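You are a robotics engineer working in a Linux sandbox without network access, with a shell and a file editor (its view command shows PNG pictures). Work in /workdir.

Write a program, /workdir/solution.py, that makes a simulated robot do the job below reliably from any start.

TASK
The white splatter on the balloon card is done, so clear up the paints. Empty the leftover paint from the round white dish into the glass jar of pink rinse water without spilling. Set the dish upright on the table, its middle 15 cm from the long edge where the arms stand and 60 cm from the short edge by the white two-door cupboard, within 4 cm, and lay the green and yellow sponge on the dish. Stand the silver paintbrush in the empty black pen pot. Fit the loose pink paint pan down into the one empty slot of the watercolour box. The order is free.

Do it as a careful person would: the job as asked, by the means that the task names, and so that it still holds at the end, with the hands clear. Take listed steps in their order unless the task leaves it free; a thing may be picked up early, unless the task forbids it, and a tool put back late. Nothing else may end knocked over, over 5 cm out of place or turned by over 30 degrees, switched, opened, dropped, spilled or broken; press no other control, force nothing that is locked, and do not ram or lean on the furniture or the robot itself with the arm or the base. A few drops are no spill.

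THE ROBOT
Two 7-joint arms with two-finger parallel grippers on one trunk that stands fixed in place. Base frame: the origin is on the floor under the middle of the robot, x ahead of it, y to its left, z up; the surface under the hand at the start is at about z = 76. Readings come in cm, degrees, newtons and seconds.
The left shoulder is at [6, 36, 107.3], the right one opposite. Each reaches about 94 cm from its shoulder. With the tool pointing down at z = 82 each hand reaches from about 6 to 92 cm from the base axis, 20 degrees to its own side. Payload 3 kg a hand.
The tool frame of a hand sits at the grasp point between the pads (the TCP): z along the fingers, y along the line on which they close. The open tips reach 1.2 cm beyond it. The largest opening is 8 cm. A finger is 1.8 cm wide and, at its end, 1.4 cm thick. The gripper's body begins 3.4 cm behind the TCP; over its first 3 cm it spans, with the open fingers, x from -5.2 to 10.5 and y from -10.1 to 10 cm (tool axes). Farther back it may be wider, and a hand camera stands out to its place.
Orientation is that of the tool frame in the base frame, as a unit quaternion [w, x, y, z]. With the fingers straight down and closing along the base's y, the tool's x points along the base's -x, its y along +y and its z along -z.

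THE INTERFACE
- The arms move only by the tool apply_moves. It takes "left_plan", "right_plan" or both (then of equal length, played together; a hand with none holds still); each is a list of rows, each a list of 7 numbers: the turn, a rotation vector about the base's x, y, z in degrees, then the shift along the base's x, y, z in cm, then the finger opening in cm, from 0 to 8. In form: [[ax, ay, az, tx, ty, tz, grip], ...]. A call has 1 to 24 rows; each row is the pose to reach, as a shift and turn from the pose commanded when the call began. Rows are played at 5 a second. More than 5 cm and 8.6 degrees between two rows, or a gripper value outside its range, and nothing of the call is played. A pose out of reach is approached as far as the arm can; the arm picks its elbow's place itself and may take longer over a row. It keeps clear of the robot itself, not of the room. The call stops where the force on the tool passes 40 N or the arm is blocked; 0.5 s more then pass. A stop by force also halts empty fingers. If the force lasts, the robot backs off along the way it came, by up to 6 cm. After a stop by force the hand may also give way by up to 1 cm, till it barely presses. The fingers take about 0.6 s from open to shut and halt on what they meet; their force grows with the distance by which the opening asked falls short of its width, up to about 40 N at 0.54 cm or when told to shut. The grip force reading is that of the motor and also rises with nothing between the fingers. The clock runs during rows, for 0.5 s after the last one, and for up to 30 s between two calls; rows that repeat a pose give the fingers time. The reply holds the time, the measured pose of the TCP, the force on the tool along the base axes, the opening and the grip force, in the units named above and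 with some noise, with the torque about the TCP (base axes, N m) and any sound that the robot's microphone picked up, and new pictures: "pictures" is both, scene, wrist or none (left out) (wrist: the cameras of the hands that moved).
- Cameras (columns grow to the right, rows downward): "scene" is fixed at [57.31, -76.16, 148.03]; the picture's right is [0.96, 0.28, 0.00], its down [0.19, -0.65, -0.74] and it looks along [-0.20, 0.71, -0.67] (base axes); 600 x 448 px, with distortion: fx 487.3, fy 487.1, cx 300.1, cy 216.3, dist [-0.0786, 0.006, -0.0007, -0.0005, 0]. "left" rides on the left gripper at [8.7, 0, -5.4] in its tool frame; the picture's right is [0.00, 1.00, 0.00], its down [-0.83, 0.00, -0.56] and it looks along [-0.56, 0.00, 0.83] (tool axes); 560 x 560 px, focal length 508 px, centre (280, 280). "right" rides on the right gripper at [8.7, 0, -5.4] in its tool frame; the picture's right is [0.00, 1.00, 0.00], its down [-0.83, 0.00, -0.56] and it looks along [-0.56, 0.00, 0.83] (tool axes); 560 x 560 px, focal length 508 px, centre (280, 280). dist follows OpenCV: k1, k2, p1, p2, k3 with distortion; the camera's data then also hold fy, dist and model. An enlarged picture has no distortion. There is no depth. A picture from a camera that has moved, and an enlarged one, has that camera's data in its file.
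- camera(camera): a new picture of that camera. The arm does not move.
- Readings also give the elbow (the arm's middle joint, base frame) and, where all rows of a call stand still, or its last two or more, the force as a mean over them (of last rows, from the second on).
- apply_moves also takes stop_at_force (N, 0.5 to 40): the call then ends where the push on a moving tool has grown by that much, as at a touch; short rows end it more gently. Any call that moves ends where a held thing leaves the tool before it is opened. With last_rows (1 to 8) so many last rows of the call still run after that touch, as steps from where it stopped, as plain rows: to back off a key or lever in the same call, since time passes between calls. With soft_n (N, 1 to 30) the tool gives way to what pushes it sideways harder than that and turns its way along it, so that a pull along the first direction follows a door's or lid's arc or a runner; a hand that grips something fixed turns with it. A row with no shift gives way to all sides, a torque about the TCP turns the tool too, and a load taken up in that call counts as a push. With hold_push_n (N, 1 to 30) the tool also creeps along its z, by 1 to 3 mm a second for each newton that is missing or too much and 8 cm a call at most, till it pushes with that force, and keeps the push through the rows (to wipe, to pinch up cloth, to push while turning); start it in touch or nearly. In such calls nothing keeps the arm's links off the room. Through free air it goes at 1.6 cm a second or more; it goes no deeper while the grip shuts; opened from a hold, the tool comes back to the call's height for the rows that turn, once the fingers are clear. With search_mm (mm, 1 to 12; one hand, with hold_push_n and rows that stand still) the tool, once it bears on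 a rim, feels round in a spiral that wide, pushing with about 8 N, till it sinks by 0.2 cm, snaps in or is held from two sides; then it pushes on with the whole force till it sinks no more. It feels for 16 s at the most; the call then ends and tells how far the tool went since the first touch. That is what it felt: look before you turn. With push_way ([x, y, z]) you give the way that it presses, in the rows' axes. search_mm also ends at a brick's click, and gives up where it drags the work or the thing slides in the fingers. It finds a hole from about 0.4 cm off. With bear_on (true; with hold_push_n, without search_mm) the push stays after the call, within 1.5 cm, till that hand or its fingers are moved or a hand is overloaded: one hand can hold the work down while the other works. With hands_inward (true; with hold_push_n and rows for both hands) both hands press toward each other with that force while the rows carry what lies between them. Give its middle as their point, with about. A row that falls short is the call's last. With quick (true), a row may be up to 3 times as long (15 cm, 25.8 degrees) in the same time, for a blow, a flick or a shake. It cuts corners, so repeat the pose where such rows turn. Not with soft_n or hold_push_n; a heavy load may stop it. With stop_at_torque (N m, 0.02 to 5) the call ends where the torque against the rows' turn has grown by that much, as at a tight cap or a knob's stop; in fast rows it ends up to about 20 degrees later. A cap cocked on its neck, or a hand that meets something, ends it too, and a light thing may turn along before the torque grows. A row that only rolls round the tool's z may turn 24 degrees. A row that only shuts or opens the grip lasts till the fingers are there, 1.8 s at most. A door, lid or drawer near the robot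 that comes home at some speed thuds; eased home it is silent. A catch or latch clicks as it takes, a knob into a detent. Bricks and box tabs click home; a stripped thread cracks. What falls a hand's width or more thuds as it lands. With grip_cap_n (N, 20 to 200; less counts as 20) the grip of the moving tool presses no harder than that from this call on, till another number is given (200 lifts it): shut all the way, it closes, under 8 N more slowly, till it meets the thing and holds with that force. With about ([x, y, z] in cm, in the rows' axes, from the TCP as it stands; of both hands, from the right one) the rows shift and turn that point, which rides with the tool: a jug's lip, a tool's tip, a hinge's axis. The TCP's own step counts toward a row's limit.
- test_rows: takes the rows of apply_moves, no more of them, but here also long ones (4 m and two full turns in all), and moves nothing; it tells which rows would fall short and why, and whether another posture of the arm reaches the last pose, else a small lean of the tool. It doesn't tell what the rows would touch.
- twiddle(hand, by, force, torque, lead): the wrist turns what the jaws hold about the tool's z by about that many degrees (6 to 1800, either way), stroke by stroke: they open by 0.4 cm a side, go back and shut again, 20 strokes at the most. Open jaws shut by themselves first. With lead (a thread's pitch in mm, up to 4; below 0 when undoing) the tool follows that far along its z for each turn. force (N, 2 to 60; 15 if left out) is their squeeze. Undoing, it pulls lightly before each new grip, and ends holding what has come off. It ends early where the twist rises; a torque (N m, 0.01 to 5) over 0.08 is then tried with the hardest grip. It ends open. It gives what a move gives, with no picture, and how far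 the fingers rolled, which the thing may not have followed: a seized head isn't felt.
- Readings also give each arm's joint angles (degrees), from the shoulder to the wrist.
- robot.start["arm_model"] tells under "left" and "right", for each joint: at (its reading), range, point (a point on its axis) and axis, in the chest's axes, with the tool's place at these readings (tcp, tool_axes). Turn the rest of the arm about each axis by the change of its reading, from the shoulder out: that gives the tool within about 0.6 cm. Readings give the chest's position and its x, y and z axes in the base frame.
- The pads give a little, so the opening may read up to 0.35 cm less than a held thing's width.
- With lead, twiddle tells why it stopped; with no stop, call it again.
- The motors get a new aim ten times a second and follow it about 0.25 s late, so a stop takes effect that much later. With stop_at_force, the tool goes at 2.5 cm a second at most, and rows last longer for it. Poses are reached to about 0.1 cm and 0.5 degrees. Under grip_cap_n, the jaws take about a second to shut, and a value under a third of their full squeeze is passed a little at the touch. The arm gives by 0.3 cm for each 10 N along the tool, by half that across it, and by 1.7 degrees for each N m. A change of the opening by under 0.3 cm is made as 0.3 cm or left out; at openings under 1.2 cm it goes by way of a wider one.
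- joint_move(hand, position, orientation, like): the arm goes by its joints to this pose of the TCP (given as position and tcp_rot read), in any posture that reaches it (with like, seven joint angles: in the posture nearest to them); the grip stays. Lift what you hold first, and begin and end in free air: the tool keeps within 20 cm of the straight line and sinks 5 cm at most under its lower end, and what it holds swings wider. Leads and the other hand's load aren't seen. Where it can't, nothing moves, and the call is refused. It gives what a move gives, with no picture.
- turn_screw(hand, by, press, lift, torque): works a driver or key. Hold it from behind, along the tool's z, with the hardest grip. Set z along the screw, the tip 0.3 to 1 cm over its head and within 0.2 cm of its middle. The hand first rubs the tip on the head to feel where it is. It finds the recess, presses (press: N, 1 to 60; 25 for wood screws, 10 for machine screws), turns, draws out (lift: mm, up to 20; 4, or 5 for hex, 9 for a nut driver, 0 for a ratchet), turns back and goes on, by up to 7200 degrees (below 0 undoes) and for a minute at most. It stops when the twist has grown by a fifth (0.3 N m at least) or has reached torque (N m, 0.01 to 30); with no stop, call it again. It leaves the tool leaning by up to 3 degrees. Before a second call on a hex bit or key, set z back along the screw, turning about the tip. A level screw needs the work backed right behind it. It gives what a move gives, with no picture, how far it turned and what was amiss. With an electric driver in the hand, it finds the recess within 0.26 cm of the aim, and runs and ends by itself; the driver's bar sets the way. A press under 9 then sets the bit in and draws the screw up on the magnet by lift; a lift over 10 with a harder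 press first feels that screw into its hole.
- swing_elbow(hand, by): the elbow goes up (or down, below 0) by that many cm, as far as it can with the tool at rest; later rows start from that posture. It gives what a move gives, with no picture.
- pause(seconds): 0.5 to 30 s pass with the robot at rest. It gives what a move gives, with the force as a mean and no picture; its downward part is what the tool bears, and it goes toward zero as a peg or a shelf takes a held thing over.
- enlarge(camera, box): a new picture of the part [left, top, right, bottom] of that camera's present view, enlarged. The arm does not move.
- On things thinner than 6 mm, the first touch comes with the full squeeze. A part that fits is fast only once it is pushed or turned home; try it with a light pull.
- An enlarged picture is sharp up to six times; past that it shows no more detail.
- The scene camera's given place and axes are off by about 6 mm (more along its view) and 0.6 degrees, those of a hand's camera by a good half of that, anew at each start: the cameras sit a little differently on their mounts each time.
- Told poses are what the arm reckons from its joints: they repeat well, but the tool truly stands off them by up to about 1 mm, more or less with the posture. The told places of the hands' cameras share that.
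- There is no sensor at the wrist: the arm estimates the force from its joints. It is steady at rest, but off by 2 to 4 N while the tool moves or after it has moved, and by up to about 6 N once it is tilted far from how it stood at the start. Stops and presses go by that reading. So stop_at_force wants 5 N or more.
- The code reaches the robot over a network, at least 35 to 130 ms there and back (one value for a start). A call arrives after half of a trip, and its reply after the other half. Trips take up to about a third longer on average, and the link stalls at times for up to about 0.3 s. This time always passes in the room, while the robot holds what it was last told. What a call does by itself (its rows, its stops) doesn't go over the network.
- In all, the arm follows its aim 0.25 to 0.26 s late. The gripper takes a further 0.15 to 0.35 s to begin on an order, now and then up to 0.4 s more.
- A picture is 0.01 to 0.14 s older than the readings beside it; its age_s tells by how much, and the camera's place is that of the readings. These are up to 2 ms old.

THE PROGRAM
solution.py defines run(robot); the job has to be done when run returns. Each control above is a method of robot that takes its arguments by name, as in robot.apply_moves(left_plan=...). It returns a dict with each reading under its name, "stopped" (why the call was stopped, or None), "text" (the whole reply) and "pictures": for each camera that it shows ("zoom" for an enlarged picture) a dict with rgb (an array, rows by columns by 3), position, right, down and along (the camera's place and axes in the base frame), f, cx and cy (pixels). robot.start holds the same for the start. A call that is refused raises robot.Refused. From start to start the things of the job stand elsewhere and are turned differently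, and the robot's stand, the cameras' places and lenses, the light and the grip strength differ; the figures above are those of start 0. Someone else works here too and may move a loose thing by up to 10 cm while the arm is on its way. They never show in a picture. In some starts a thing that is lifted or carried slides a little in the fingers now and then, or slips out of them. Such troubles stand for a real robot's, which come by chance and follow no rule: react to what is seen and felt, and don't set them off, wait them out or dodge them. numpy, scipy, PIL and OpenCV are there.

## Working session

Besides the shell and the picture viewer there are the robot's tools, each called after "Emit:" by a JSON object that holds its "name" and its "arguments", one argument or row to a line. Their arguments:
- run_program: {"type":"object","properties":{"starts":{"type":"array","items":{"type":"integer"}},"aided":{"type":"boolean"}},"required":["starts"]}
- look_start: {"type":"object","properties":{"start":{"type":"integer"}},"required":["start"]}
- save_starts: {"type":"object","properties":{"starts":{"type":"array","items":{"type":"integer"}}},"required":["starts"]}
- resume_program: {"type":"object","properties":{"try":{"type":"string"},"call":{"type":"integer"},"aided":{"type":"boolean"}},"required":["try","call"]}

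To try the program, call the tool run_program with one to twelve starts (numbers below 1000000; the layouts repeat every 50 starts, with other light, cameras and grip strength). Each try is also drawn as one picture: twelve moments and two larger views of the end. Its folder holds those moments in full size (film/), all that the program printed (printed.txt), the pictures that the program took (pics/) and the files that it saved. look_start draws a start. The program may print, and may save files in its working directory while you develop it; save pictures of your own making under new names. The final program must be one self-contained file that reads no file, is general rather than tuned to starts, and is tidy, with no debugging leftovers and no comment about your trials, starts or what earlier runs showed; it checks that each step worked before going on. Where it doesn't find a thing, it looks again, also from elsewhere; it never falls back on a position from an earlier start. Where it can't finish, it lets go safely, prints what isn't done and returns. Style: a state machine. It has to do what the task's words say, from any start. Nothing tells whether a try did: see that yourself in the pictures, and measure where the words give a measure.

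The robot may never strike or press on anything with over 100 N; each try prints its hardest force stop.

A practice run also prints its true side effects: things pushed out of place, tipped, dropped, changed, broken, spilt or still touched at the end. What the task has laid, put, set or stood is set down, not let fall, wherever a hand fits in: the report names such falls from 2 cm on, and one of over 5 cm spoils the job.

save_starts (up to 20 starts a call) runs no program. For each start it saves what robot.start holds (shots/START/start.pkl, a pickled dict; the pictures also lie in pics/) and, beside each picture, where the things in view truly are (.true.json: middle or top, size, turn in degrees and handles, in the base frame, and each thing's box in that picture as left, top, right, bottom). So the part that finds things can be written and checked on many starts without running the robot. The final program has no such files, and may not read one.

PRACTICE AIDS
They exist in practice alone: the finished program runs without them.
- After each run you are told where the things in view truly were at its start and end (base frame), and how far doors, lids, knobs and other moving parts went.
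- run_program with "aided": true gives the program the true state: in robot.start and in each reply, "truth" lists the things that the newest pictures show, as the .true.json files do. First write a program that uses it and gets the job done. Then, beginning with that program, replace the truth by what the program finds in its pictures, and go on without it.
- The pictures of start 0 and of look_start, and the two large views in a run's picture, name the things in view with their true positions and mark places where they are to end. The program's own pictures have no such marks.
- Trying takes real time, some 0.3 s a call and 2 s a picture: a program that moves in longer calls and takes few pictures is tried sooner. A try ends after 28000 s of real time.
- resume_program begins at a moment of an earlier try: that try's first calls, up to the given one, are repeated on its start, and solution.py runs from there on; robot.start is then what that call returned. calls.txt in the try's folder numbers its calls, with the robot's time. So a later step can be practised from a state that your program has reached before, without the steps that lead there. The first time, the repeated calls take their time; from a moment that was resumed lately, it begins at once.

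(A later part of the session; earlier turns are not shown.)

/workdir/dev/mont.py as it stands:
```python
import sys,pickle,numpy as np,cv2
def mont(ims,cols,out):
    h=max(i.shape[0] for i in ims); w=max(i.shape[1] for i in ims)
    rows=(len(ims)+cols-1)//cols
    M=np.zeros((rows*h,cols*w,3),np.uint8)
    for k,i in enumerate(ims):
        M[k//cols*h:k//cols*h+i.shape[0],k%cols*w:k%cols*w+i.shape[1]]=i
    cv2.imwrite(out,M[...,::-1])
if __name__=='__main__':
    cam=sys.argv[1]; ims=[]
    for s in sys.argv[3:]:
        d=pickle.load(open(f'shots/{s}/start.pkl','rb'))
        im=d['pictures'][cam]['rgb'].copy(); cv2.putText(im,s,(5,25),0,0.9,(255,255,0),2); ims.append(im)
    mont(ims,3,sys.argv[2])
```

```bash
cd /workdir && cat src/p2_vision.py
```

```text
# ======================================================================== vision

# What a thing looks like, in its own frame. The outline has a row (point, tangent, offset to the right)
# for each spot on an edge; a patch is (such rows, picture layer, weight). A match needs `enough` score.
Model = namedtuple("Model", "outline patches enough")
Match = namedtuple("Match", "score pose")
score_of = attrgetter("score")

# Colour layers: middle hue, half width, least and most saturation.
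TINTS = {"pink": (332, 20, 0.24, 1), "rinse": (355, 24, 0.08, 0.42), "red": (8, 26, 0.35, 1),
         "yellow": (48, 17, 0.35, 1), "green": (120, 32, 0.17, 1), "mint": (172, 20, 0.3, 1),
         "blue": (225, 24, 0.3, 1), "glass": (150, 40, 0.02, 0.25), "wood": (34, 22, 0.12, 0.6),
         "grey": (0, 999, -1, 0.15)}
WASHED_OUT = {"pink": (-10, 10, -0.15), "wood": (10, 10, -0.09)}    # what glare does to the first three
# The pans of the box by their layers, row by row from the empty slot.
PALETTE = (("", "green", "yellow", "red", "red"), ("", "mint", "mint", "dark", ""),
           ("", "dark", "blue", "dark", "blue"), ("", "dark", "dark", "red", "yellow"))
# The brush's radius along its length, from the end of the handle.
BRUSH_PROFILE = ((0, 3.4, 6.4, 9.4, 12, 15.4, 16.4, 19.6, 20.3, BRUSH_LENGTH),
                 (0.17, 0.3, 0.42, 0.5, 0.53, 0.47, 0.44, 0.27, 0.31, 0.04))
# The dish's outer radius at heights from its foot.
DISH_PROFILE = ((0, 0.3, 0.8, 1.4, 2, DISH_HEIGHT), (2.5, 2.97, 3.32, 3.77, 4.05, DISH_RADIUS))
PAINT_HALF = (1.52, 2.59)


def circle(radius, z, count=40):
    angle = np.linspace(0, 2 * np.pi, count, endpoint=False)
    cosine, sine, zero = np.cos(angle), np.sin(angle), np.zeros(count)
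    return np.column_stack([radius * cosine, radius * sine, zero + z, -sine, cosine, zero, zero])


def line(start, end, count):
    way = np.subtract(end, start)
    shares = (np.arange(count)[:, None] + 0.5) / count
    return np.column_stack([start + shares * way, np.tile(way / np.linalg.norm(way), (count, 1)), np.zeros(count)])


def rectangle(half, z, grow=0.0, count=10, middle=(0, 0)):
    corners = [(middle[0] + i * (half[0] + grow), middle[1] + k * (half[1] + grow), z)
               for i, k in ((1, 1), (-1, 1), (-1, -1), (1, -1), (1, 1))]
    return np.vstack([line(start, end, count) for start, end in zip(corners, corners[1:])])


def flanks(start, end, count, share=1.0):
    """Both sides of a stretch of the brush, at a share of its radius."""
    rows = np.vstack([line((start, 0, 0), (end, 0, 0), count), line((end, 0, 0), (start, 0, 0), count)])
    rows[:, 6] = share * np.interp(rows[:, 0], *BRUSH_PROFILE)
    return rows


def slab_model(half, z, layer, darkness, enough):
    """A flat top of one colour."""
    inside = np.vstack([rectangle(half, z, -0.35, 6), rectangle(np.multiply(half, 0.4), z, 0, 2)])
    outline = rectangle(half, z)
    return Model(outline, [(inside, layer, 0.5), (rectangle(half, z, 0.45, 6), layer, -0.7),
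                           (inside, "dark", darkness), (outline, "rise", -0.3)], enough)


def rims_model(middles, z, layer, enough):
    """Pans by the step from their paint to their white rim; the first has this colour."""
    rims = np.vstack([rectangle(PAINT_HALF, z, 0, 16, middle) for middle in middles])
    paint = rectangle(PAINT_HALF, z, -0.6, 4, middles[0])
    return Model(rims[::4], [(rims, "rise", -2.0), (paint, layer, 1.0)], enough)


def box_model():
    """The grid of pans and their colours, in the frame of the empty slot."""
    cells = {(-row * PAN_PITCH[0], column * PAN_PITCH[1]): layer
             for row, layers in enumerate(PALETTE) for column, layer in enumerate(layers)}
    patches = [(np.vstack([rectangle(PAINT_HALF, 0, -0.7, 1, middle) for middle in cells if cells[middle] == layer]),
                layer, 0.06 * count) for layer, count in Counter(cells.values()).items() if layer]
    return Model(np.vstack([rectangle(PAINT_HALF, 0, 0.1, 2, middle) for middle in cells]), patches, 1.1)


def corner_model():
    """The corner of the grey table top, where both edges end, with the wooden floor round it."""
    def edges(inward, count):
        point = (inward, -inward, 0)
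        return np.vstack([line(point, (12, -inward, 0), count), line((inward, -12, 0), point, count)])

    inside = np.vstack([edges(1.5, 6), line((3, -3, 0), (12, -12, 0), 6)])
    floor = np.vstack([line((-1.3, 1.3, 0), (12, 1.3, 0), 12), line((-1.3, -3.5, 0), (-1.3, 0, 0), 8)])
    beyond = np.vstack([line((0, 1, 0), (0, 7, 0), 8), line((-4, 0, 0), (-1, 0, 0), 4)])
    return Model(edges(0, 20), [(inside, "grey", 0.3), (inside, "wood", -0.8), (floor, "wood", 0.7),
                                (floor, "dark", -0.6), (beyond, "edges", -0.5)], 1.14)


def fingers_model(gap):
    """The fingers' camera side, with the seam between the dark pad and the bright metal."""
    def both(start, end, count):
        start, end = np.add([start, end], (0, gap / 2, 0))
        return np.vstack([line(start, end, count), line(end * (1, -1, 1), start * (1, -1, 1), count)])

    seam = np.vstack([both((0.9, 0.93, -0.65), (0.9, 0.93, 0.8), 12), both((0, 0.83, -0.67), (0.9, 0.83, -0.67), 4)])
    outline = [both((0.9, 0.1, 0.88), (0.9, 1.35, 0.88), 12), both((0.9, 0.15, -0.67), (0.9, 0.9, -0.67), 6),
               both((0.9, 1.42, -0.65), (0.9, 1.42, 0.8), 6)]
    return Model(np.vstack([seam, *outline]), [(seam, "rise", -0.6)], 0.85)


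def held_dish_model(picture, pose):
    """The dish's rim, and the silhouette of its belly as it shows at this pose."""
    rim = circle(DISH_RADIUS, DISH_HEIGHT, 120)
    wall = np.vstack([circle(np.interp(z, *DISH_PROFILE), z, 120) for z in np.linspace(0, DISH_HEIGHT, 28)])
    hull = wall[cv2.convexHull(picture.pixels(carry(pose, wall[:, :3])).astype(np.float32), returnPoints=False)[:, 0]]
    return Model(np.vstack([rim, circle(DISH_RADIUS - 0.25, DISH_HEIGHT, 60)]),
                 [(rim, "rise", 0.3), (hull[hull[:, 2] < DISH_HEIGHT], "edges", 0.7)], 0.45)


MODELS = {
    "corner": corner_model(),
    "box": box_model(),
    "jar": Model(np.vstack([circle(JAR_NECK_RADIUS, JAR_HEIGHT, 50), circle(JAR_RADIUS - 0.1, 0.4, 20)]),
                 [(np.vstack([circle(3.3, 1, 14), circle(3.3, 3.5, 14), circle(1.5, 2, 6)]), "rinse", 1.0),
                  (circle(5.6, 2, 20), "rinse", -0.5), (circle(3.68, 9.7, 30), "glass", 0.4)], 1.05),
    "pot": Model(np.vstack([circle(POT_RADIUS - 0.1, POT_HEIGHT - 0.1, 50), circle(POT_RADIUS - 0.1, 0.3, 25)]),
                 [(circle(POT_RADIUS - 0.15, POT_HEIGHT - 0.1, 24), "light", -0.25),
                  (circle(2.6, 0.4, 12), "light", -0.2), (circle(5.2, POT_HEIGHT, 16), "light", 0.3),
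                  (circle(3, 4, 16), "grey", 0.2)], 0.75),
    "dish": Model(circle(DISH_RADIUS, DISH_HEIGHT, 60),
                  [(circle(DISH_RADIUS, DISH_HEIGHT, 60), "rise", 0.6), (circle(3.3, DISH_HEIGHT, 16), "light", 0.1),
                   (circle(1.6, DISH_HEIGHT, 8), "light", 0.1), (circle(5.2, DISH_HEIGHT, 16), "light", -0.2),
                   (circle(2.8, DISH_HEIGHT, 16), "grey", 0.2)], 1.35),
    "sponge": slab_model(np.divide(SPONGE_SIZE[:2], 2), SPONGE_SIZE[2], "green", 0.1, 0.92),
    "pan": slab_model(PAINT_HALF, PAN_SIZE[2], "pink", -0.5, 1.08),
    "brush": Model(flanks(0, BRUSH_LENGTH, 42),
                   [(flanks(0, 15, 30), "rise", 0.6), (flanks(0, 2.5, 6), "rise", 0.2),
                    (flanks(-2.8, -0.3, 6), "rise", -0.2), (flanks(0, 15, 14, 0.4), "grey", 0.2),
                    (flanks(-1, 4, 6, 5), "grey", 0.3), (flanks(0, 12, 14, 3), "dark", -0.5)], 1.2),
}
HELD_PAN = rims_model([(0, 0)], PAN_SIZE[2], "pink", 2.2)
STANDING_BRUSH = Model(flanks(0, 19, 40), [(flanks(0, 15, 30), "rise", 0.6)], 0.88)
BESIDE_SLOT = rims_model([(-row * PAN_PITCH[0], column * PAN_PITCH[1])
                          for row, column in ((0, 1), (0, 2), (1, 1), (1, 2), (2, 0), (2, 1))], 0, "green", 2.8)
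# Points whose hull holds a thing, or a finger beside the middle of its pad.
BODIES = {"pan": list(product((-1.7, 1.7), (-2.8, 2.8), (0, PAN_SIZE[2]))),
          "sponge": list(product((-4.9, 4.9), (-3.4, 3.4), (0, SPONGE_SIZE[2]))),
          "brush": [*product((0, 17), (-0.6, 0.6), (-0.6, 0.6)), *product((BRUSH_LENGTH,), (-0.3, 0.3), (0,))],
          "dish": np.vstack([circle(4.5, DISH_HEIGHT), circle(3.3, 0)])[:, :3],
          "jar": np.vstack([circle(4.6, JAR_HEIGHT), circle(4.6, 0)])[:, :3],
          "pot": np.vstack([circle(4.3, POT_HEIGHT), circle(4.3, 0)])[:, :3]}
FINGER = np.array([(x, y, z) for x in (-1.1, 1.1)
                   for y, z in ((0.45, 1.4), (1.5, 1.4), (0.45, -1.6), (1.9, -1.6), (1.3, -3.4), (3.6, -3.4))])
# How each thing is searched for: its colour, the point that has this colour, and the yaws to try.
SEARCHES = {"corner": (None, (0, 0, 0), (0,)),
            "box": ("mint", (-PAN_PITCH[0], PAN_PITCH[1], 0), range(0, 360, 6)),
            "pan": ("pink", (0, 0, PAN_SIZE[2]), range(0, 180, 12)),
            "sponge": ("green", (0, 0, SPONGE_SIZE[2]), range(0, 180, 10)),
            "dish": (None, (0, 0, DISH_HEIGHT), (0,)), "jar": (None, (0, 0, 4), (0,)), "pot": (None, (0, 0, 5), (0,))}


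class Picture:
    """A picture in neutral colours, with its camera, and with the parts that are covered."""

    def __init__(self, shot, gains, mount):
        self.rgb = np.minimum(shot["rgb"] * gains / gains.min() / 255, 1).astype(np.float32)
        self.camera = shift(*shot["position"])
        self.camera[:3, :3] = np.column_stack([shot["right"], shot["down"], shot["along"]])
        self.camera = self.camera @ mount
        self.focal, self.centre = shot["f"], np.array([shot["cx"], shot["cy"]])
        self.free = np.ones(self.rgb.shape[:2], np.float32)
        self.layers = {}

    def pixels(self, points):
        local = carry(inverse(self.camera), points)
        return local[:, :2] / np.maximum(local[:, 2:], 1) * self.focal + self.centre

    def silhouette(self, points):
        return cv2.fillConvexPoly(np.zeros_like(self.free), cv2.convexHull(self.pixels(points).astype(np.int32)), 1)

    def cover(self, points):
        self.free *= 1 - self.silhouette(points)

    def cover_fingers(self, arm):
        for side in (-1, 1):
            self.cover(carry(arm.pose, (FINGER + (0, arm.gap / 2, 0)) * (1, side, 1)))

    def cast(self, pixels, z):
        """Where the rays through these pixels meet the level z."""
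        rays = np.column_stack([(pixels - self.centre) / self.focal, np.ones(len(pixels))]) @ self.camera[:3, :3].T
        return place_of(self.camera) + rays * (z - self.camera[2, 3]) / np.minimum(rays[:, 2:], -0.05)

    def project(self, poses, rows):
        """Pixels and edge directions of a model's rows, for a stack of poses."""
        local = (inverse(self.camera) @ poses).astype(np.float32)
        points = rows[:, :3].astype(np.float32) @ local[:, :3, :3].transpose(0, 2, 1) + local[:, None, :3, 3]
        tangents = rows[:, 3:6].astype(np.float32) @ local[:, :3, :3].transpose(0, 2, 1)
        depth = np.maximum(points[..., 2:], 0.5)
        flat = points[..., :2] / depth
        ways = tangents[..., :2] - flat * tangents[..., 2:]
        ways /= np.linalg.norm(ways, axis=-1, keepdims=True) + 1e-6
        flat += ways[..., ::-1] * (-1, 1) * rows[:, 6:] / depth
        return (flat * self.focal + self.centre).astype(np.float32), ways

    def layer(self, name, blur):
        if (name, blur) not in self.layers:
            if name in ("edges", "rise"):
                image = self.slopes(name, blur)
            else:
                image = cv2.GaussianBlur(self.layer(name, 0), (0, 0), blur / 2) if blur else self.colour(name)
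            self.layers[name, blur] = image.astype(np.float32)
        return self.layers[name, blur]

    def colour(self, name):
        smooth = cv2.GaussianBlur(self.rgb, (0, 0), 1)
        if name in ("light", "dark"):
            light = np.tanh(2 * np.log((smooth.mean(2) + 0.01) / np.median(smooth)))
            return light if name == "light" else np.clip(-2 - light / 0.3, 0, 1)
        hue, saturation, value = cv2.split(cv2.cvtColor(smooth, cv2.COLOR_RGB2HSV))
        middle, width, least, most = TINTS[name]
        if name in WASHED_OUT:
            glare = np.clip((value - 0.92) / 0.06, 0, 1)
            middle, width, least = (plain + change * glare for plain, change in zip(TINTS[name], WASHED_OUT[name]))
        inside = np.minimum((width - np.abs(wrap(hue - middle))) / 8,
                            np.minimum(saturation - least, most - saturation) / 0.06)
        return np.clip(inside + 0.5, 0, 1)

    def slopes(self, name, blur):
        """Edges as the cosine and sine of twice their angle; the rise as the way that has white on its left."""
        scale = max(0.8, blur / 2.5)
        smooth = cv2.GaussianBlur(np.sqrt(self.rgb if name == "edges" else self.rgb.min(2)), (0, 0), scale)
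        across, down = (cv2.Sobel(smooth, cv2.CV_32F, i, 1 - i) * scale / 8 for i in (1, 0))
        if name == "edges":
            xx, yy, xy = (across * across).mean(2), (down * down).mean(2), (across * down).mean(2)
            field = np.dstack([yy - xx, -2 * xy]) / (xx + yy + 0.012 ** 2)[..., None]
        else:
            field = np.dstack([-down, across]) / np.sqrt(across ** 2 + down ** 2 + 0.02 ** 2)[..., None]
        return cv2.GaussianBlur(field, (0, 0), 0.6 * blur)

    def scores(self, model, poses, blur, least_seen):
        """How well the model fits at each pose; what is out of sight beyond 1 - least_seen counts against it."""
        total = 0
        for rows, name, weight in [(model.outline, "edges", 1.0), *model.patches]:
            pixels, ways = self.project(poses, rows)
            values = cv2.remap(self.layer(name, blur), pixels, None, cv2.INTER_LINEAR)
            seen = cv2.remap(self.free, pixels, None, cv2.INTER_LINEAR)
            if name == "edges":
                ways = np.dstack([ways[..., 0] ** 2 - ways[..., 1] ** 2, 2 * ways[..., 0] * ways[..., 1]])
            if values.ndim == 3:
                values = (values * ways).sum(2)
            total += weight * (values * seen).sum(1) / np.maximum(seen.sum(1), least_seen * len(rows))
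        return total

    def blur_for(self, length, pose):
        """The blur, a power of two in pixels, that spans about this length at a pose."""
        pixels = length * self.focal / np.linalg.norm(place_of(pose) - place_of(self.camera))
        return int(2 ** np.clip(np.round(np.log2(pixels)), 0, 4))

    def refine(self, model, pose, spreads, pivot, least_seen, rounds=15):
        """The best match near a pose; spreads are the likely shifts and turns in the pivot's axes."""
        random = np.random.default_rng(0)
        mean, spread = np.zeros(6), np.eye(6)
        first_blur = self.blur_for(0.5 * max(spreads[:3]), pivot)

        def stepped(steps):
            moves = np.tile(np.eye(4), (len(steps), 1, 1))
            moves[:, :3, :3] = Rotation.from_rotvec(steps[:, 3:] * spreads[3:], degrees=True).as_matrix()
            moves[:, :3, 3] = steps[:, :3] * spreads[:3]
            return pivot @ moves @ inverse(pivot) @ pose

        for done in range(rounds):
            blur = max(1, first_blur >> (4 * done // rounds))
            steps = mean + random.normal(size=(250, 6)) @ np.linalg.cholesky(spread).T
            scores = self.scores(model, stepped(steps), blur, least_seen)
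            best = steps[np.argsort(0.005 * ((steps * np.sign(spreads)) ** 2).sum(1) - scores)[:20]]
            spread = 0.25 * spread + 0.75 * (best - mean).T @ (best - mean) / len(best) + 1e-6 * np.eye(6)
            mean = best.mean(0)
        found = stepped(mean[None])
        return Match(float(self.scores(model, found, self.blur_for(0.07, pivot), least_seen)[0]), found[0])

    def best_of(self, model, poses, count, least_seen):
        """The best few of many rough poses, none close to another."""
        chosen = []
        if len(poses):
            blur = self.blur_for(0.35, shift(*self.cast(self.centre[None], TABLE_Z)[0]))
            scores = np.concatenate([self.scores(model, poses[first:first + 2000], blur, least_seen)
                                     for first in range(0, len(poses), 2000)])
            for pose in poses[np.argsort(-scores)[:300]]:
                gaps = [difference(pose, other) for other in chosen]
                if len(chosen) < count and all(far > 1.5 or angle > 25 for far, angle in gaps):
                    chosen.append(pose)
        return chosen

    def spots(self, z, step, layer=None):
        """A grid of points on the level z, on what has this colour."""
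        pixels = max(3, int(step * self.focal / (self.camera[2, 3] - z)))
        wanted = self.free if layer is None else self.free * self.layer(layer, 4)
        rows, columns = np.nonzero(wanted[::pixels, ::pixels] > 0.5)
        points = self.cast(np.column_stack([columns, rows]) * pixels, z)
        return points[np.linalg.norm(points - place_of(self.camera), axis=1) < 90]


def brush_guesses(picture, box):
    """Poses of a brush along the long straight edges of the picture, except those of the box's own grid."""
    grey = (np.sqrt(picture.rgb.min(2)).clip(0, 1) * 255).astype(np.uint8)
    segments = cv2.createLineSegmentDetector().detect(grey)[0]
    poses = []
    for segment, z in product([] if segments is None else segments.reshape(-1, 2, 2), (0.5, 1.2, 2.4)):
        a, b = picture.cast(segment, TABLE_Z + z)
        yaw = np.degrees(np.arctan2(*(b - a)[1::-1]))
        on_box = distance_to_box(shift(*(a + b) / 2)[None], box)[0] < 1
        if 2.5 < np.linalg.norm(b - a) < BRUSH_LENGTH and (abs(wrap(yaw - yaw_of(box), 90)) > 8 if on_box else z < 2):
            poses += [frame(*start, heading + swerve) @ shift(-back, side)
                      for start, heading in ((a, yaw), (b, yaw + 180)) for back in (0, 2, 4.5, 8, 12)
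                      for side, swerve in ((0.25, 2), (-0.25, -2), (0.45, 0), (-0.45, 0))]
    return resting(poses, box, 1.2)


def resting(brushes, box, margin):
    """Brushes with the same ends and headings, lying on the table, on the box, or from the one to the other."""
    flat = np.array([upright(pose, TABLE_Z + 0.2) for pose in brushes]).reshape(-1, 4, 4)
    stations = np.arange(0, BRUSH_LENGTH - 2, 0.25)
    borne = np.array([distance_to_box(flat @ shift(along), box) < margin for along in stations]).T
    poses = []
    for pose, stretch in zip(flat, map(stations.__getitem__, borne)):
        height, slope = 0.0, 0.026
        if len(stretch) and stretch[0] + 1.5 * margin > BRUSH_BALANCE:
            slope = (BOX_HEIGHT + 0.3) / (stretch[0] + 1.5 * margin)
        elif len(stretch) and stretch[-1] - 1.5 * margin < BRUSH_BALANCE:
            slope = -(BOX_HEIGHT + 0.2) / (BRUSH_LENGTH - stretch[-1] + 1.5 * margin)
            height = -slope * BRUSH_LENGTH
        elif len(stretch):
            height = BOX_HEIGHT
        poses.append(raised(pose, height) @ turn(Y, -np.degrees(slope)))
    return np.array(poses).reshape(-1, 4, 4)


def rough_guesses(picture, name, places):
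    """Poses to begin a search from, clear of other things; but the pan may lie on the box, the sponge on the dish."""
    box = places.get("box")
    if name == "brush":
        return brush_guesses(picture, box)
    layer, anchor, yaws = SEARCHES[name]
    turned = np.array([turn(Z, yaw) @ shift(*np.negative(anchor)) for yaw in yaws])
    vessels = [Prism(place, (0, 0), 6, -np.inf, np.inf) for other, place in places.items()
               if other in ("jar", "pot") and other != name]
    stacks = []
    for level in {"box": (BOX_HEIGHT,), "pan": (0, BOX_HEIGHT), "sponge": (0, DISH_HEIGHT)}.get(name, (0,)):
        points = picture.spots(TABLE_Z + level + anchor[2], 0.9 if layer else 0.6, layer)
        poses = np.tile(turned, (len(points), 1, 1))
        poses[:, :3, 3] += np.repeat(points, len(yaws), axis=0)
        if name == "corner":        # it is near the robot, on its left
            poses = poses[(poses[:, 0, 3] < 44) & (poses[:, 1, 3] > 30)]
        elif name == "pan":
            poses = poses[(distance_to_box(poses, box) <= 0) == (level > 0)]
        elif name != "box":
            poses = poses[(distance_to_box(poses, box) > 2) & (distance_to_prisms(poses[:, :3, 3], vessels) > 0)]
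        if name == "sponge" and level and "dish" in places:
            poses = poses[np.linalg.norm(poses[:, :2, 3] - places["dish"][:2, 3], axis=1) < 5]
        stacks.append(poses)
    return np.concatenate(stacks)


def distance_to_box(poses, box):
    outline = [] if box is None else [Prism(box @ shift(*BOX_MIDDLE), BOX_HALF, 0.3, -np.inf, np.inf)]
    return distance_to_prisms(poses[:, :3, 3], outline)


def search(picture, name, least_seen, places, near=None):
    """The best match of a thing that lies on the table, anywhere or near its last place."""
    model, guesses = MODELS[name], rough_guesses(picture, name, places)
    if near is not None:
        guesses = guesses[np.linalg.norm(guesses[:, :2, 3] - near[:2, 3], axis=1) < 12]
    guesses = picture.best_of(model, guesses, 6 if name == "brush" else 4, least_seen)
    turning = {"corner": 1.5, "box": 2.5, "pan": 5, "sponge": 5, "brush": 1.5}.get(name, 0)
    spreads = (0.6, 0.35, 0, 0, 0, turning) if name == "brush" else (0.45, 0.45, 0.15, 0, 0, turning)

    def refined(guess):
        score, pose = picture.refine(model, guess, spreads, upright(guess, guess[2, 3]), least_seen)
        return Match(score, at_height(pose, guess[2, 3]))

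    if near is not None:
        guesses.append(near)
    best = max(map(refined, guesses), key=score_of, default=Match(0.0, None))
    if name == "brush" and best.score:
        return refined(resting([best.pose], places.get("box"), 0.25)[0])
    if name in ("pan", "sponge") and best.score:      # after a fall it may lean against something
        top = best.pose @ shift(*SEARCHES[name][1])
        free = picture.refine(model, best.pose, (0.5, 0.5, 0.8, 10, 10, 4), top, least_seen)
        if is_leaning(best.pose) or is_leaning(free.pose) and free.score > 1.12 * best.score:
            return free
    return best


class Eyes:
    """Finds and checks things with the hands' cameras, and keeps their places up to date."""

    def __init__(self, link, places):
        self.link, self.places, self.gains, self.mounts = link, places, {}, {}

    def picture(self, arm):
        shot = self.link.call("camera", camera=arm.name)["pictures"][arm.name]
        if arm.name not in self.gains:
            colours = shot["rgb"][::4, ::4].reshape(-1, 3) + 1.0
            greys = colours[(colours.min(1) > 0.72 * colours.max(1)) & (np.abs(colours.mean(1) - 140) < 95)]
            self.gains[arm.name] = 1 / np.median(greys / greys.mean(1, keepdims=True), axis=0)
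        arm.dazzled |= bool((shot["rgb"].min(2) > 245).mean() > 0.3)
        picture = Picture(shot, self.gains[arm.name], self.mounts.get(arm.name, shift()))
        picture.cover_fingers(arm)
        return picture

    def calibrate(self, arm):
        """Measure how the camera sits on its mount, from where it sees the half-open fingers."""
        picture, model = self.picture(arm), fingers_model(arm.gap)
        picture.free[:] = 1
        pivot = shift(*place_of(arm.pose) - place_of(picture.camera)) @ picture.camera
        guesses = [pivot @ shift(z=depth) @ inverse(pivot) @ arm.pose for depth in (-0.7, 0, 0.7)]
        score, seen = max((picture.refine(model, guess, (0.3, 0.3, 0.4, 0, 0, 0), pivot, 0.9) for guess in guesses),
                          key=score_of)
        if score > model.enough:
            self.mounts[arm.name] = shift(*-place_of(inverse(pivot) @ seen))

    def scan(self, pictures, name):
        """Look for a thing anywhere in these pictures; with no place to go by, the match has to be clearer."""
        best = (1.33 if name == "brush" else 1.2) * MODELS[name].enough
        for picture in pictures:
            score, pose = search(picture, name, 0.9, self.places)
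            picture.layers.clear()
            if score > best:
                best, self.places[name] = score, pose

    def find(self, picture, name):
        """Look for a thing round its last place; tells whether it is there."""
        before = self.places[name]
        score, pose = search(picture, name, 0.6, self.places, before)
        if score < MODELS[name].enough:
            return False
        turned = yaw_of(pose) - yaw_of(before)
        self.places[name] = pose @ turn(Z, wrap(turned, SYMMETRY.get(name, 360)) - turned)
        return True

    def find_slot(self, picture):
        """Measure the slot closely from the pans beside it; tells whether they are where expected."""
        before = self.places["box"]
        score, pose = picture.refine(BESIDE_SLOT, before, (0.4, 0.4, 0.15, 0, 0, 1), before, 0.15)
        if score > BESIDE_SLOT.enough:
            self.places["box"] = pose
        return score > BESIDE_SLOT.enough

    def slot_has_stayed(self, picture):
        """Whether the little that shows beside the held pan is still where the slot was measured."""
        slot = self.places["box"]
        score, pose = picture.refine(BESIDE_SLOT, slot, (0.08, 0.08, 0, 0, 0, 0), slot, 0.04)
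        return score > 0.65 * BESIDE_SLOT.enough and apart(pose, slot) < 0.3

    def find_held(self, arm, name, expected):
        """The pose of the thing in the fingers, turned only if that fits clearly better; else the expected one."""
        picture = self.picture(arm)
        model, least_seen, sideways, rocking = ((HELD_PAN, 0.7, 0.3, 0) if name == "pan"
                                                else (held_dish_model(picture, expected), 0.3, 0.04, 1))
        slid, turned = (picture.refine(model, expected, (0.35, sideways, 0.35, *turns), arm.pose, least_seen)
                        for turns in ((0, 0, 0), (rocking, 4, rocking)))
        score, pose = turned if turned.score > 1.07 * slid.score else slid
        return pose if score > model.enough else expected

    def sponge_is_held(self, arm, expected):
        picture = self.picture(arm)
        body = picture.silhouette(carry(expected, BODIES["sponge"])) > 0
        return (picture.layer("green", 0) + picture.layer("yellow", 0))[body].mean() > 0.55

    def pan_is_in_slot(self, picture):
        """Whether pink paint lies in the slot, in line with the pans beside it."""
        if not (self.find_slot(picture) or self.find(picture, "box") and self.find_slot(picture)):
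            return False
        slot = self.places["box"]
        seat = raised(slot, -PAN_SIZE[2])
        score, pan = picture.refine(MODELS["pan"], seat, (0.2, 0.2, 0.4, 3, 3, 2), slot, 0.6)
        return score > MODELS["pan"].enough and difference(pan, seat)[0] < 1.0

    def dish_is_empty(self, picture):
        """Seen from above, a pool of paint is of one colour, but the bare floor of the dish is stained."""
        floor = picture.silhouette(carry(self.places["dish"], circle(2.3, 0.7)[:, :3])) > 0
        colours = cv2.GaussianBlur(picture.rgb, (0, 0), 1.5)[floor]
        warmth = 1 - colours[:, 1:].min(1) / np.maximum(colours[:, 0], 0.01)
        return np.percentile(warmth, 98) - np.median(warmth) > 0.06

    def sponge_is_laid(self, picture):
        """Whether the sponge lies level at the height of the dish's rim, over the dish."""
        if not self.find(picture, "sponge"):
            return False
        sponge = self.places["sponge"]
        lifted = sponge[2, 3] > TABLE_Z + DISH_HEIGHT / 2
        return lifted and not is_leaning(sponge) and apart(sponge, self.places["dish"]) < 2.5

    def brush_is_stood(self, picture):
        """Whether the brush leans from the floor of the pot against its rim."""
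        poses = np.array([upright(self.places["pot"]) @ frame(0, 0, POT_FLOOR + 0.2, yaw) @ shift(-back, side)
                          @ turn(Y, np.degrees(np.arctan2(back + 3.2, POT_HEIGHT - POT_FLOOR)) - 90)
                          for yaw in range(0, 360, 4) for back in (1, 2.2, 3.4) for side in (-1, -0.5, 0, 0.5, 1)])
        return any(picture.refine(STANDING_BRUSH, pose, (0.4, 0.4, 0, 2, 2, 0), upright(pose), 0.6).score
                   > STANDING_BRUSH.enough for pose in picture.best_of(STANDING_BRUSH, poses, 4, 0.6))

    def pot_holds_brush(self, picture):
        return self.find(picture, "pot") and self.brush_is_stood(picture)

    def has_stayed(self, name, before, now):
        """Whether a fair share of a thing's edges is in the same place in two pictures from one spot."""
        body = before.silhouette(carry(self.places[name], BODIES[name])) * before.free * now.free > 0
        edges, later = before.layer("edges", 1)[body], now.layer("edges", 1)[body]
        return (edges * later).sum() >= 0.5 * (edges * edges).sum()
```

```bash
cd /workdir && for r in 035_start33 035_start39 040_start33; do echo == $r; ls runs/$r | head; cat runs/$r/printed.txt | head -30; done; cat dev/log_eyes.py dev/wrap.py; cat dev/v.py dev/m.py; du -sh runs
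```

```text
== 035_start33
calls.txt
film
film.png
pics
printed.txt
solution.py
pan: the pan is not down in its slot
pan: the pan is not down in its slot
pan: the pan is not where it was seen
pan: the pan is not where it was seen
pan: the pan is not where it was seen
pan: there is no spot to lay the pan on
pan: the pan is not down in its slot
pan: the pan is not where it was seen
pan: the pan is not where it was seen
pan: the pan is not where it was seen
pan: the pan is not where it was seen
pan: the pan does not stay where it was seen
Not done: fit the pink pan into its slot
== 035_start39
calls.txt
film
film.png
pics
printed.txt
solution.py
pan: there is no spot to lay the pan on
pan: there is no spot to lay the pan on
pan: there is no spot to lay the pan on
pan: no arm can handle the pan where it lies
pan: no arm can handle the pan where it lies
Not done: fit the pink pan into its slot
== 040_start33
calls.txt
film
film.png
pics
printed.txt
solution.py
['right_position: [78.4, -5.18, 80.06]', 'right_tcp_rot: [-0.052, 0.944, 0.251, 0.209]', 'right_wrist_force: [-0.7, -0.9, -1.9]', 'right_mean force: [-0.87, -0.67, -0.79]', 'right_torque: [0.06, 0.01, 0.09]', 'right_finger_gap: 6.65', 'right_grasp_force: 0.1', 'right_joint angles: [7.4, 57.2, 17.6, 82.8, -27.8, 18.6, -171.1]', 'right_elbow: [36.2, -29.51, 117.81]', "right joints allow a turn about the tool's z of: [340.0, -50.0]"]
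[78.4, -5.18, 80.05] [-0.052, 0.944, 0.25, 0.209] [-0.6, -0.9, -1.9] 6.65
{'name': 'rose paint pan', 'centre': [78.6, -5.0, 78.0], 'size': [5.5, 3.3, 1.1], 'yaw': -60.0, 'tilt': 22, 'foot_top_z': [76.8, 79.1]}
{'name': 'slot of the rose pan in the watercolour box', 'top': [78.6, -5.0, 76.8], 'size': [5.5, 3.3], 'yaw': -60.0}
import pickle
LOG=[]; JOB=[None]; LAST={}
NAMES={'pan':'rose paint pan','dish':'mixing dish','jar':'rinsing jar','pot':'pen pot','sponge':'sponge','brush':'round paintbrush','box':'slot of the rose','corner':'craft table'}
MIDS={'pan':(0,0,.55),'dish':(0,0,1.35),'sponge':(0,0,1.6),'brush':(11.05,0,0),'jar':(0,0,5),'pot':(0,0,4.9),'box':(0,0,-1.15)}
def true_mid(name,truth):
    for t in truth or []:
        if t['name'].startswith(NAMES[name]):
            if name=='box' and 'top' in t: return np.array(t['top'])
            if 'centre' in t: return np.array(t['centre'])
def off(name,pose,truth):
    c=true_mid(name,truth) if name in MIDS else None
    return None if c is None or pose is None else (c-carry(pose,MIDS[name])).round(2)
def log_eyes():
    import sys
    _picture=Eyes.picture
    def picture(s,arm):
        call=s.link.call; got=[]
        s.link.call=lambda *a,**k:(got.append(call(*a,**k)),got[-1])[1]
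        try: p=_picture(s,arm)
        finally: del s.link.call
        j=JOB[0]; f=sys._getframe(1); by=f.f_code.co_name; by='look_at' if by=='view' else by
        p.entry=dict(mode=by,name=None,pic=got[0]['pictures'][arm.name],tool=arm.pose,gap=arm.gap,joints=arm.joints,arm=arm.name,truth=got[0].get('truth'),call=CALLS[0],
                     held=j.held and (j.held,j.held_pose()),places=dict(s.places),gains=s.gains[arm.name],mount=s.mounts.get(arm.name,shift()),notes=[],fits=[])
        LOG.append(p.entry); return p
    Eyes.picture=picture
    _refine=Picture.refine
    def refine(s,model,*a,**k):
        m=_refine(s,model,*a,**k)
        key=[n for d,pre in((MODELS,''),({'hpan':HELD_PAN,'slot':BESIDE_SLOT,'stand':STANDING_BRUSH},'')) for n,v in((pre+n,v) for n,v in d.items()) if v is model]; key=key[0] if key else 'hdish' if model.enough==.45 else 'fingers'
        if hasattr(s,'entry'): s.entry['fits'].append((key,m.score,m.pose))
        return m
    Picture.refine=refine
    def wrap_(n):
        f=getattr(Eyes,n)
        def g(s,*a,**k):
            if n=='scan': a=(list(a[0]),a[1])
            r=f(s,*a,**k); e=LOG[-1]; name=[x for x in a if isinstance(x,str)]; name=name[0] if name else None
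            e['notes'].append((n,name,r)); e['name']=name or e['name']
            if n in('scan','find'):
                if name not in s.places or r is False: print('[no %s #%d]'%(name,len(LOG)-1),end=' ')
                else:
                    d=[q for q in (off(name,s.places[name],p.entry['truth']) for p in (a[0] if n=='scan' else a[:1])) if q is not None]
                    if d and np.linalg.norm(d[0])>(1.2 if n=='scan' else .8): print('[%s %s off %s #%d]'%(n,name,d[0],len(LOG)-1),end=' ')
            elif n=='find_held':
                d=off(name,r,e['truth'])
                if r is a[2]: print('[no held %s #%d]'%(name,len(LOG)-1),end=' ')
                elif d is not None and np.linalg.norm(d)>.5: print('[held %s off %s #%d]'%(name,d,len(LOG)-1),end=' ')
            elif n=='find_slot' and r and e['held']:
                d,b=off('pan',e['held'][1],e['truth']),off('box',s.places['box'],e['truth'])
                if d is not None and b is not None: print('[rel %s]'%(d-b).round(2),end=' ')
            elif n=='calibrate': print('[cam %.2f %s]'%(max(f[1] for f in e['fits']),s.mounts[a[0].name][:3,3].round(1) if a[0].name in s.mounts else None),end=' ')
            elif n=='has_stayed':
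                b=a[1].silhouette(carry(s.places[name],BODIES[name]))*a[1].free*a[2].free>0; u,v=a[1].layer('edges',1)[b],a[2].layer('edges',1)[b]
                q=(u*v).sum()/max((u*u).sum(),1e-6); e['ratio']=q
                if q<.7 or b.sum()<100: print('[stay %s %.2f n%d #%d]'%(name,q,b.sum(),len(LOG)-1),end=' ')
            elif not r: print('[%s False #%d]'%(n,len(LOG)-1),end=' ')
            return r
        setattr(Eyes,n,g)
    for n in 'calibrate scan find find_held find_slot slot_has_stayed sponge_is_held pan_is_in_slot dish_is_empty sponge_is_laid brush_is_stood has_stayed'.split(): wrap_(n)
log_eyes()

import pickle, time, traceback
CALLS=[0]
_call=Link.call
def call(self,control,**kw):
    CALLS[0]+=1
    try: r=_call(self,control,**kw)
    except Refusal as e:
        CALLS[0]-=1; print('   refused',control,kw.get('hand'),np.round(kw.get('position',0)),np.round(kw.get('like',0)),str(e)[-60:]); raise
    if r.get('stopped') and control!='test_rows' and 'as much as was asked' not in r['stopped']: print('   stop @%d'%CALLS[0],control,str(r['stopped'])[:90])
    for l in r['text'].split('\n'):
        if 'sound' in l.lower() or 'hear' in l.lower(): print('   @%d'%CALLS[0],l[:120])
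    return r
Link.call=call
def traced(name):
    f=getattr(Job,name)
    def g(self,*a,**k):
        print('@%d:%s%s'%(CALLS[0],name,'-'+a[0] if a and isinstance(a[0],str) else ''),end=' ')
        return f(self,*a,**k)
    setattr(Job,name,g)
for n in 'take_pan fit_pan press_pan take_dish pour set_dish take_sponge lay_sponge take_brush stand_brush inspect recover relay park'.split(): traced(n)
def run(robot):
    t=time.time(); c=time.process_time()
    try: JOB[0]=Job(robot); JOB[0].run()
    finally:
        pickle.dump(LOG,open('log.pkl','wb')); print('calls',CALLS[0],'wall %.0f cpu %.0f'%(time.time()-t,time.process_time()-c))
_press=Job.press
def press(s,t,f):
    h=_press(s,t,f); print('[press %.2f]'%h,end=' '); return h
Job.press=press
"""helpers for logs of runs with the real eyes;  python3 dev/v.py RUN [size idx...]"""
import sys,time; sys.path.insert(0,'/workdir/dev')
from data import *
exec(source('src/p1_head.py','src/p2_vision.py','src/p3_motion.py')+open('/workdir/dev/log_eyes.py').read().split('def log_eyes')[0])
np.set_printoptions(precision=2,suppress=True,linewidth=220)
def model_of(k): return {'fingers':fingers_model(3.5),'slot':BESIDE_SLOT,'stand':STANDING_BRUSH,'hpan':HELD_PAN,'hdish':MODELS['dish']}.get(k) or MODELS[k]
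def pic(e,held=False):
    p=Picture(e['pic'],e['gains'],e.get('mount',shift()))
    for s in(-1,1): p.cover(carry(e['tool'],(FINGER+(0,e['gap']/2,0))*(1,s,1)))
    if held and e['held']: p.cover(carry(e['held'][1],BODIES[e['held'][0]]))
    return p
def draw(p,model,pose,im=None,col=(0,255,0)):
    im=(p.rgb.clip(0,1)*255*(0.75+0.25*p.free[...,None])).astype(np.uint8) if im is None else im
    if pose is not None:
        rows=model.outline if len(model.outline)>20 or not model.patches else model.patches[0][0]
        for u in p.project(pose[None],rows)[0][0]:
            if abs(u).max()<2000: cv2.circle(im,(int(u[0]*8),int(u[1]*8)),11,col,-1,cv2.LINE_AA,3)
    return im
def best(e):
    b={}
    for k,s,pose in e['fits']:
        if k not in b or s>b[k][0]: b[k]=(s,pose)
    return b
def show(L,idx,S=400,out='a',tag=''):
    ims=[]
    for i in idx:
        e=L[i]; p=pic(e); im=draw(p,None,None); txt=f"{tag}{i} {e['mode']}"
        for k,(s,pose) in best(e).items():
            if len(best(e))<4 or s>model_of(k).enough: draw(p,model_of(k),pose,im); txt+=f' {k}{s:.2f}'
        cv2.putText(im,txt,(3,22),0,.7,(255,255,0),2); ims.append(cv2.resize(im,(S,S),interpolation=cv2.INTER_AREA))
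    if out: mont(ims,min(len(ims),1700//S),f'/workdir/view/{out}.png')
    return ims
class FakeArm:
    def __init__(s,e): s.e=e; s.name=e['arm']; s.pose=e['tool']; s.gap=e['gap']
class FakeEyes(Eyes):
    def picture(s,arm): return pic(arm.e)
def calibrated(L):
    if 'mount' not in L[0]:
        ey=FakeEyes(None,{})
        for e in L:
            if e['arm'] not in ey.mounts and (2<e['gap']<5.5): ey.calibrate(FakeArm(e))
        for e in L: e['mount']=ey.mounts.get(e['arm'],shift())
    return L
def load(r): return pickle.load(open(f'/workdir/runs/{r}/log.pkl','rb'))
if __name__=='__main__':
    L=load(sys.argv[1])
    if len(sys.argv)==2: print(' '.join(f"{i}@{e['call']}:{e['mode']}/"+','.join(f'{k}{s:.2f}' for k,(s,_) in best(e).items()) for i,e in enumerate(L)))
    else: show(L,range(len(L)) if sys.argv[3]=='all' else map(int,sys.argv[3:]),int(sys.argv[2]))
import sys,cv2,numpy as np
d=sys.argv[1]; S=int(sys.argv[2]); ims=[]
import glob
for n in sys.argv[3:]:
    f=glob.glob(f'/workdir/runs/{d}/pics/{int(n):03d}_*.png')[0]; im=cv2.resize(cv2.imread(f),(S,S),interpolation=cv2.INTER_AREA); cv2.putText(im,f.split('/')[-1][:-4],(3,20),0,.6,(0,255,255),2); ims.append(im)
c=min(len(ims),1700//S); ims+=[0*ims[0]]*(-len(ims)%c)
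cv2.imwrite('/workdir/view/a.png',np.vstack([np.hstack(ims[i:i+c]) for i in range(0,len(ims),c)]))
8.8G	runs
```

```bash
cd /workdir && sed -n 1,90p runs/035_start33/calls.txt | cut -c1-170
```

```text
1 1.9 s joint_move
2 3.9 s joint_move
3 5.9 s joint_move
4 7.8 s joint_move
5 9.8 s apply_moves
6 9.9 s camera
7 12.1 s apply_moves
8 12.3 s camera
9 13.6 s joint_move
10 14.6 s joint_move
11 14.7 s camera
12 15.7 s joint_move
13 18.1 s joint_move
14 18.2 s camera
15 19.1 s joint_move
16 21.8 s joint_move
17 21.9 s camera
18 24.8 s joint_move
19 26.8 s joint_move
20 28.8 s joint_move
21 30.8 s joint_move
22 32.6 s joint_move
23 34.8 s apply_moves
24 35.0 s camera
25 37.4 s apply_moves
26 37.5 s camera
27 38.5 s joint_move
28 40.2 s joint_move
29 41.9 s joint_move
30 42.0 s camera
31 63.5 s joint_move
32 65.2 s joint_move
33 67.0 s joint_move
34 68.7 s joint_move
35 68.8 s test_rows
36 70.3 s apply_moves
37 70.4 s camera
38 72.7 s apply_moves
39 72.8 s camera
40 76.0 s apply_moves
41 77.9 s apply_moves
42 79.0 s pause
43 81.1 s apply_moves
44 81.2 s camera
45 81.7 s test_rows
46 85.8 s apply_moves
47 89.8 s apply_moves
48 90.0 s camera
49 90.4 s camera
50 90.6 s camera
51 92.8 s apply_moves
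52 93.0 s camera
53 93.4 s camera
54 95.6 s apply_moves
55 100.0 s apply_moves
56 104.5 s apply_moves
57 104.6 s camera
58 106.8 s apply_moves
59 108.8 s apply_moves
60 110.5 s apply_moves
61 111.5 s joint_move
62 112.5 s joint_move
63 112.7 s test_rows
64 112.8 s camera
65 115.0 s apply_moves
66 116.8 s apply_moves
67 119.5 s apply_moves
68 120.7 s apply_moves
69 122.0 s apply_moves
70 124.3 s apply_moves
71 125.4 s apply_moves
72 126.4 s apply_moves
73 129.1 s apply_moves
74 130.3 s apply_moves
75 131.4 s apply_moves
76 133.8 s apply_moves
77 134.9 s apply_moves
78 135.9 s apply_moves
79 138.6 s apply_moves
80 139.8 s apply_moves
81 140.9 s apply_moves
82 143.5 s apply_moves
83 144.6 s apply_moves
84 146.2 s apply_moves
85 147.7 s apply_moves
86 150.6 s joint_move
87 153.0 s joint_move
88 155.2 s joint_move
89 158.3 s joint_move
90 161.2 s joint_move
```

```bash
cd /workdir && ls runs/035_start33/pics | head -30; ls runs/*/log.pkl | wc -l; du -sh runs/035_start33 runs/034_start174; cat dev/replay.py; cat dev/data.py; cat runs/035_start33/pics/0*_right.json | head -c 1500; df -h /workdir | tail -1
```

```text
000_left.json
000_left.png
000_right.json
000_right.png
000_scene.json
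000_scene.png
007_left.json
007_left.png
010_left.json
010_left.png
013_left.json
013_left.png
017_left.json
017_left.png
020_left.json
020_left.png
029_right.json
029_right.png
032_right.json
032_right.png
036_right.json
036_right.png
045_right.json
045_right.png
047_right.json
047_right.png
054_right.json
054_right.png
059_right.json
059_right.png
143
33M	runs/035_start33
54M	runs/034_start174
"""re-run the searches of logged runs with the present source: python3 dev/replay.py PATTERN name..."""
from v import *
from collections import defaultdict
R=defaultdict(list); W=defaultdict(list)
for r,L in logs(sys.argv[1]):
    tag=r[2:].replace('_start','s')
    for i,e in enumerate(L):
        kinds={f[0] for f in e['fits']}
        for k in sys.argv[2:]:
            if k=='held':
                for n,name,res in e['notes']:
                    if n=='find_held':
                        ey=FakeEyes(None,{}); q=ey.find_held(FakeArm(e),name,e['held'][1]); d=off(name,q,e['truth'])
                        if q is e['held'][1]: print('no held',name,tag,i)
                        elif d is not None: R['held',name].append((-round(np.linalg.norm(d),2),tag,i))
                continue
            if k=='seated':
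                for n,name,res in e['notes']:
                    if n in('pan_is_seated','pan_is_in_slot'):
                        ey=FakeEyes(None,dict(e['places'])); p=pic(e); q=ey.pan_is_in_slot(p); d=true_mid('pan',e['truth'])
                        seat=raised(ey.places['box'],-1.1); s=p.refine(MODELS['pan'],seat,(0.2,0.2,0.4,3,3,2),ey.places['box'],.6).score
                        truly=d is not None and abs(d[2]-77.4)<.15
                        (R if truly else W)['seated',''].append((round(s,2),tag,i))
                        if q!=truly: print('seated',q,'truly',truly,tag,i,round(s,2))
                continue
            if k not in kinds and not (i<7 and e['mode']=='overview') or any(n[0] in('pan_is_seated','pan_is_in_slot') for n in e['notes']): continue
            near=any(n[0]=='find' and n[1]==k for n in e['notes'])
            places=e['places'] if i>=7 else L[7]['places']
            if not near: places={n:v for n,v in places.items() if n!=k and (i>=7 or list(MODELS).index(n)<list(MODELS).index(k))}
            s,p=search(pic(e,True),k,.6 if near else .9,places,places[k] if near else None)
            if p is None: continue
            t=true_mid(k,e['truth']) if k!='corner' else [np.array(t['top'])+(-44,85,0) for q in L[:5] for t in q['truth'] or [] if t['name']=='craft table'][0]
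            d=9 if t is None else np.linalg.norm((t-carry(p,MIDS.get(k,(0,0,0))))[:2+(k=='sponge')])
            (R if d<1.6 else W)[k,('find' if near else 'scan')].append((round(s,2),tag,i))
for key in sorted(set(R)|set(W)):
    a,b=sorted(R[key]),sorted(W[key])[::-1]
    print(key,'right n=%d med %.2f'%(len(a),np.median([x[0] for x in a]) if a else 0),' '.join('%.2f(%s#%d)'%x for x in a[:6]),'| wrong',' '.join('%.2f(%s#%d)'%x for x in b[:5]))
import sys,pickle,glob,numpy as np,cv2
sys.path.insert(0,'/workdir/dev')
from mont import mont
def source(*files): return ''.join(open('/workdir/'+f).read()+'\n' for f in files)
def logs(pattern='*'):
    for f in sorted(glob.glob(f'/workdir/runs/{pattern}/log.pkl')): yield f.split('/')[-2],pickle.load(open(f,'rb'))
{"position": [37.18, -31.67, 121.25], "right": [-0.0009, 1.0, 0.0003], "down": [0.8276, 0.0006, 0.5614], "along": [0.5614, 0.0008, -0.8276], "f": 507.9, "cx": 280.0, "cy": 280.0, "age_s": 0.022}{"position": [36.01, -23.94, 126.02], "right": [0.5012, 0.8654, -0.0009], "down": [0.8654, -0.5012, 0.0011], "along": [0.0005, -0.0013, -1.0], "f": 507.9, "cx": 280.0, "cy": 280.0, "age_s": 0.026}{"position": [36.01, -23.94, 126.02], "right": [0.5012, 0.8654, -0.0009], "down": [0.8654, -0.5012, 0.0011], "along": [0.0005, -0.0014, -1.0], "f": 507.9, "cx": 280.0, "cy": 280.0, "age_s": 0.029}{"position": [66.0, -13.94, 126.05], "right": [0.8645, 0.5026, 0.0018], "down": [0.5026, -0.8645, 0.0026], "along": [0.0029, -0.0013, -1.0], "f": 507.9, "cx": 280.0, "cy": 280.0, "age_s": 0.023}{"position": [32.81, -29.92, 99.29], "right": [-0.9988, 0.0479, 0.0049], "down": [0.0481, 0.9862, 0.1582], "along": [0.0027, 0.1582, -0.9874], "f": 507.9, "cx": 280.0, "cy": 280.0, "age_s": 0.025}{"position": [32.77, -34.11, 90.26], "right": [-0.9988, 0.0485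, 0.0014], "down": [0.048, 0.9855, 0.1626], "along": [0.0064, 0.1625, -0.9867], "f": 507.9, "cx": 280.0, "cy": 280.0, "age_s": 0.018}{"position": [32.66, -35.65, 89.63], "right": [-0.9989, 0.0478, -0.0057], "down": [0.0464, 0.9863, 0.1579], "along": [0.0131, 0.1574, -0.9875], "f": 507.9, "cx": 280.0, "cy": 280.0, "age_s": 0.023}{"position": [76.57, -2.36, 94.15], "right": [0.491, -0.8711, -0.0059], "down": [-0.8591, -0.4854, 0.1622], "along": [-0.1441, -0.07/dev/vda        252G   11G   71G  13% /
```

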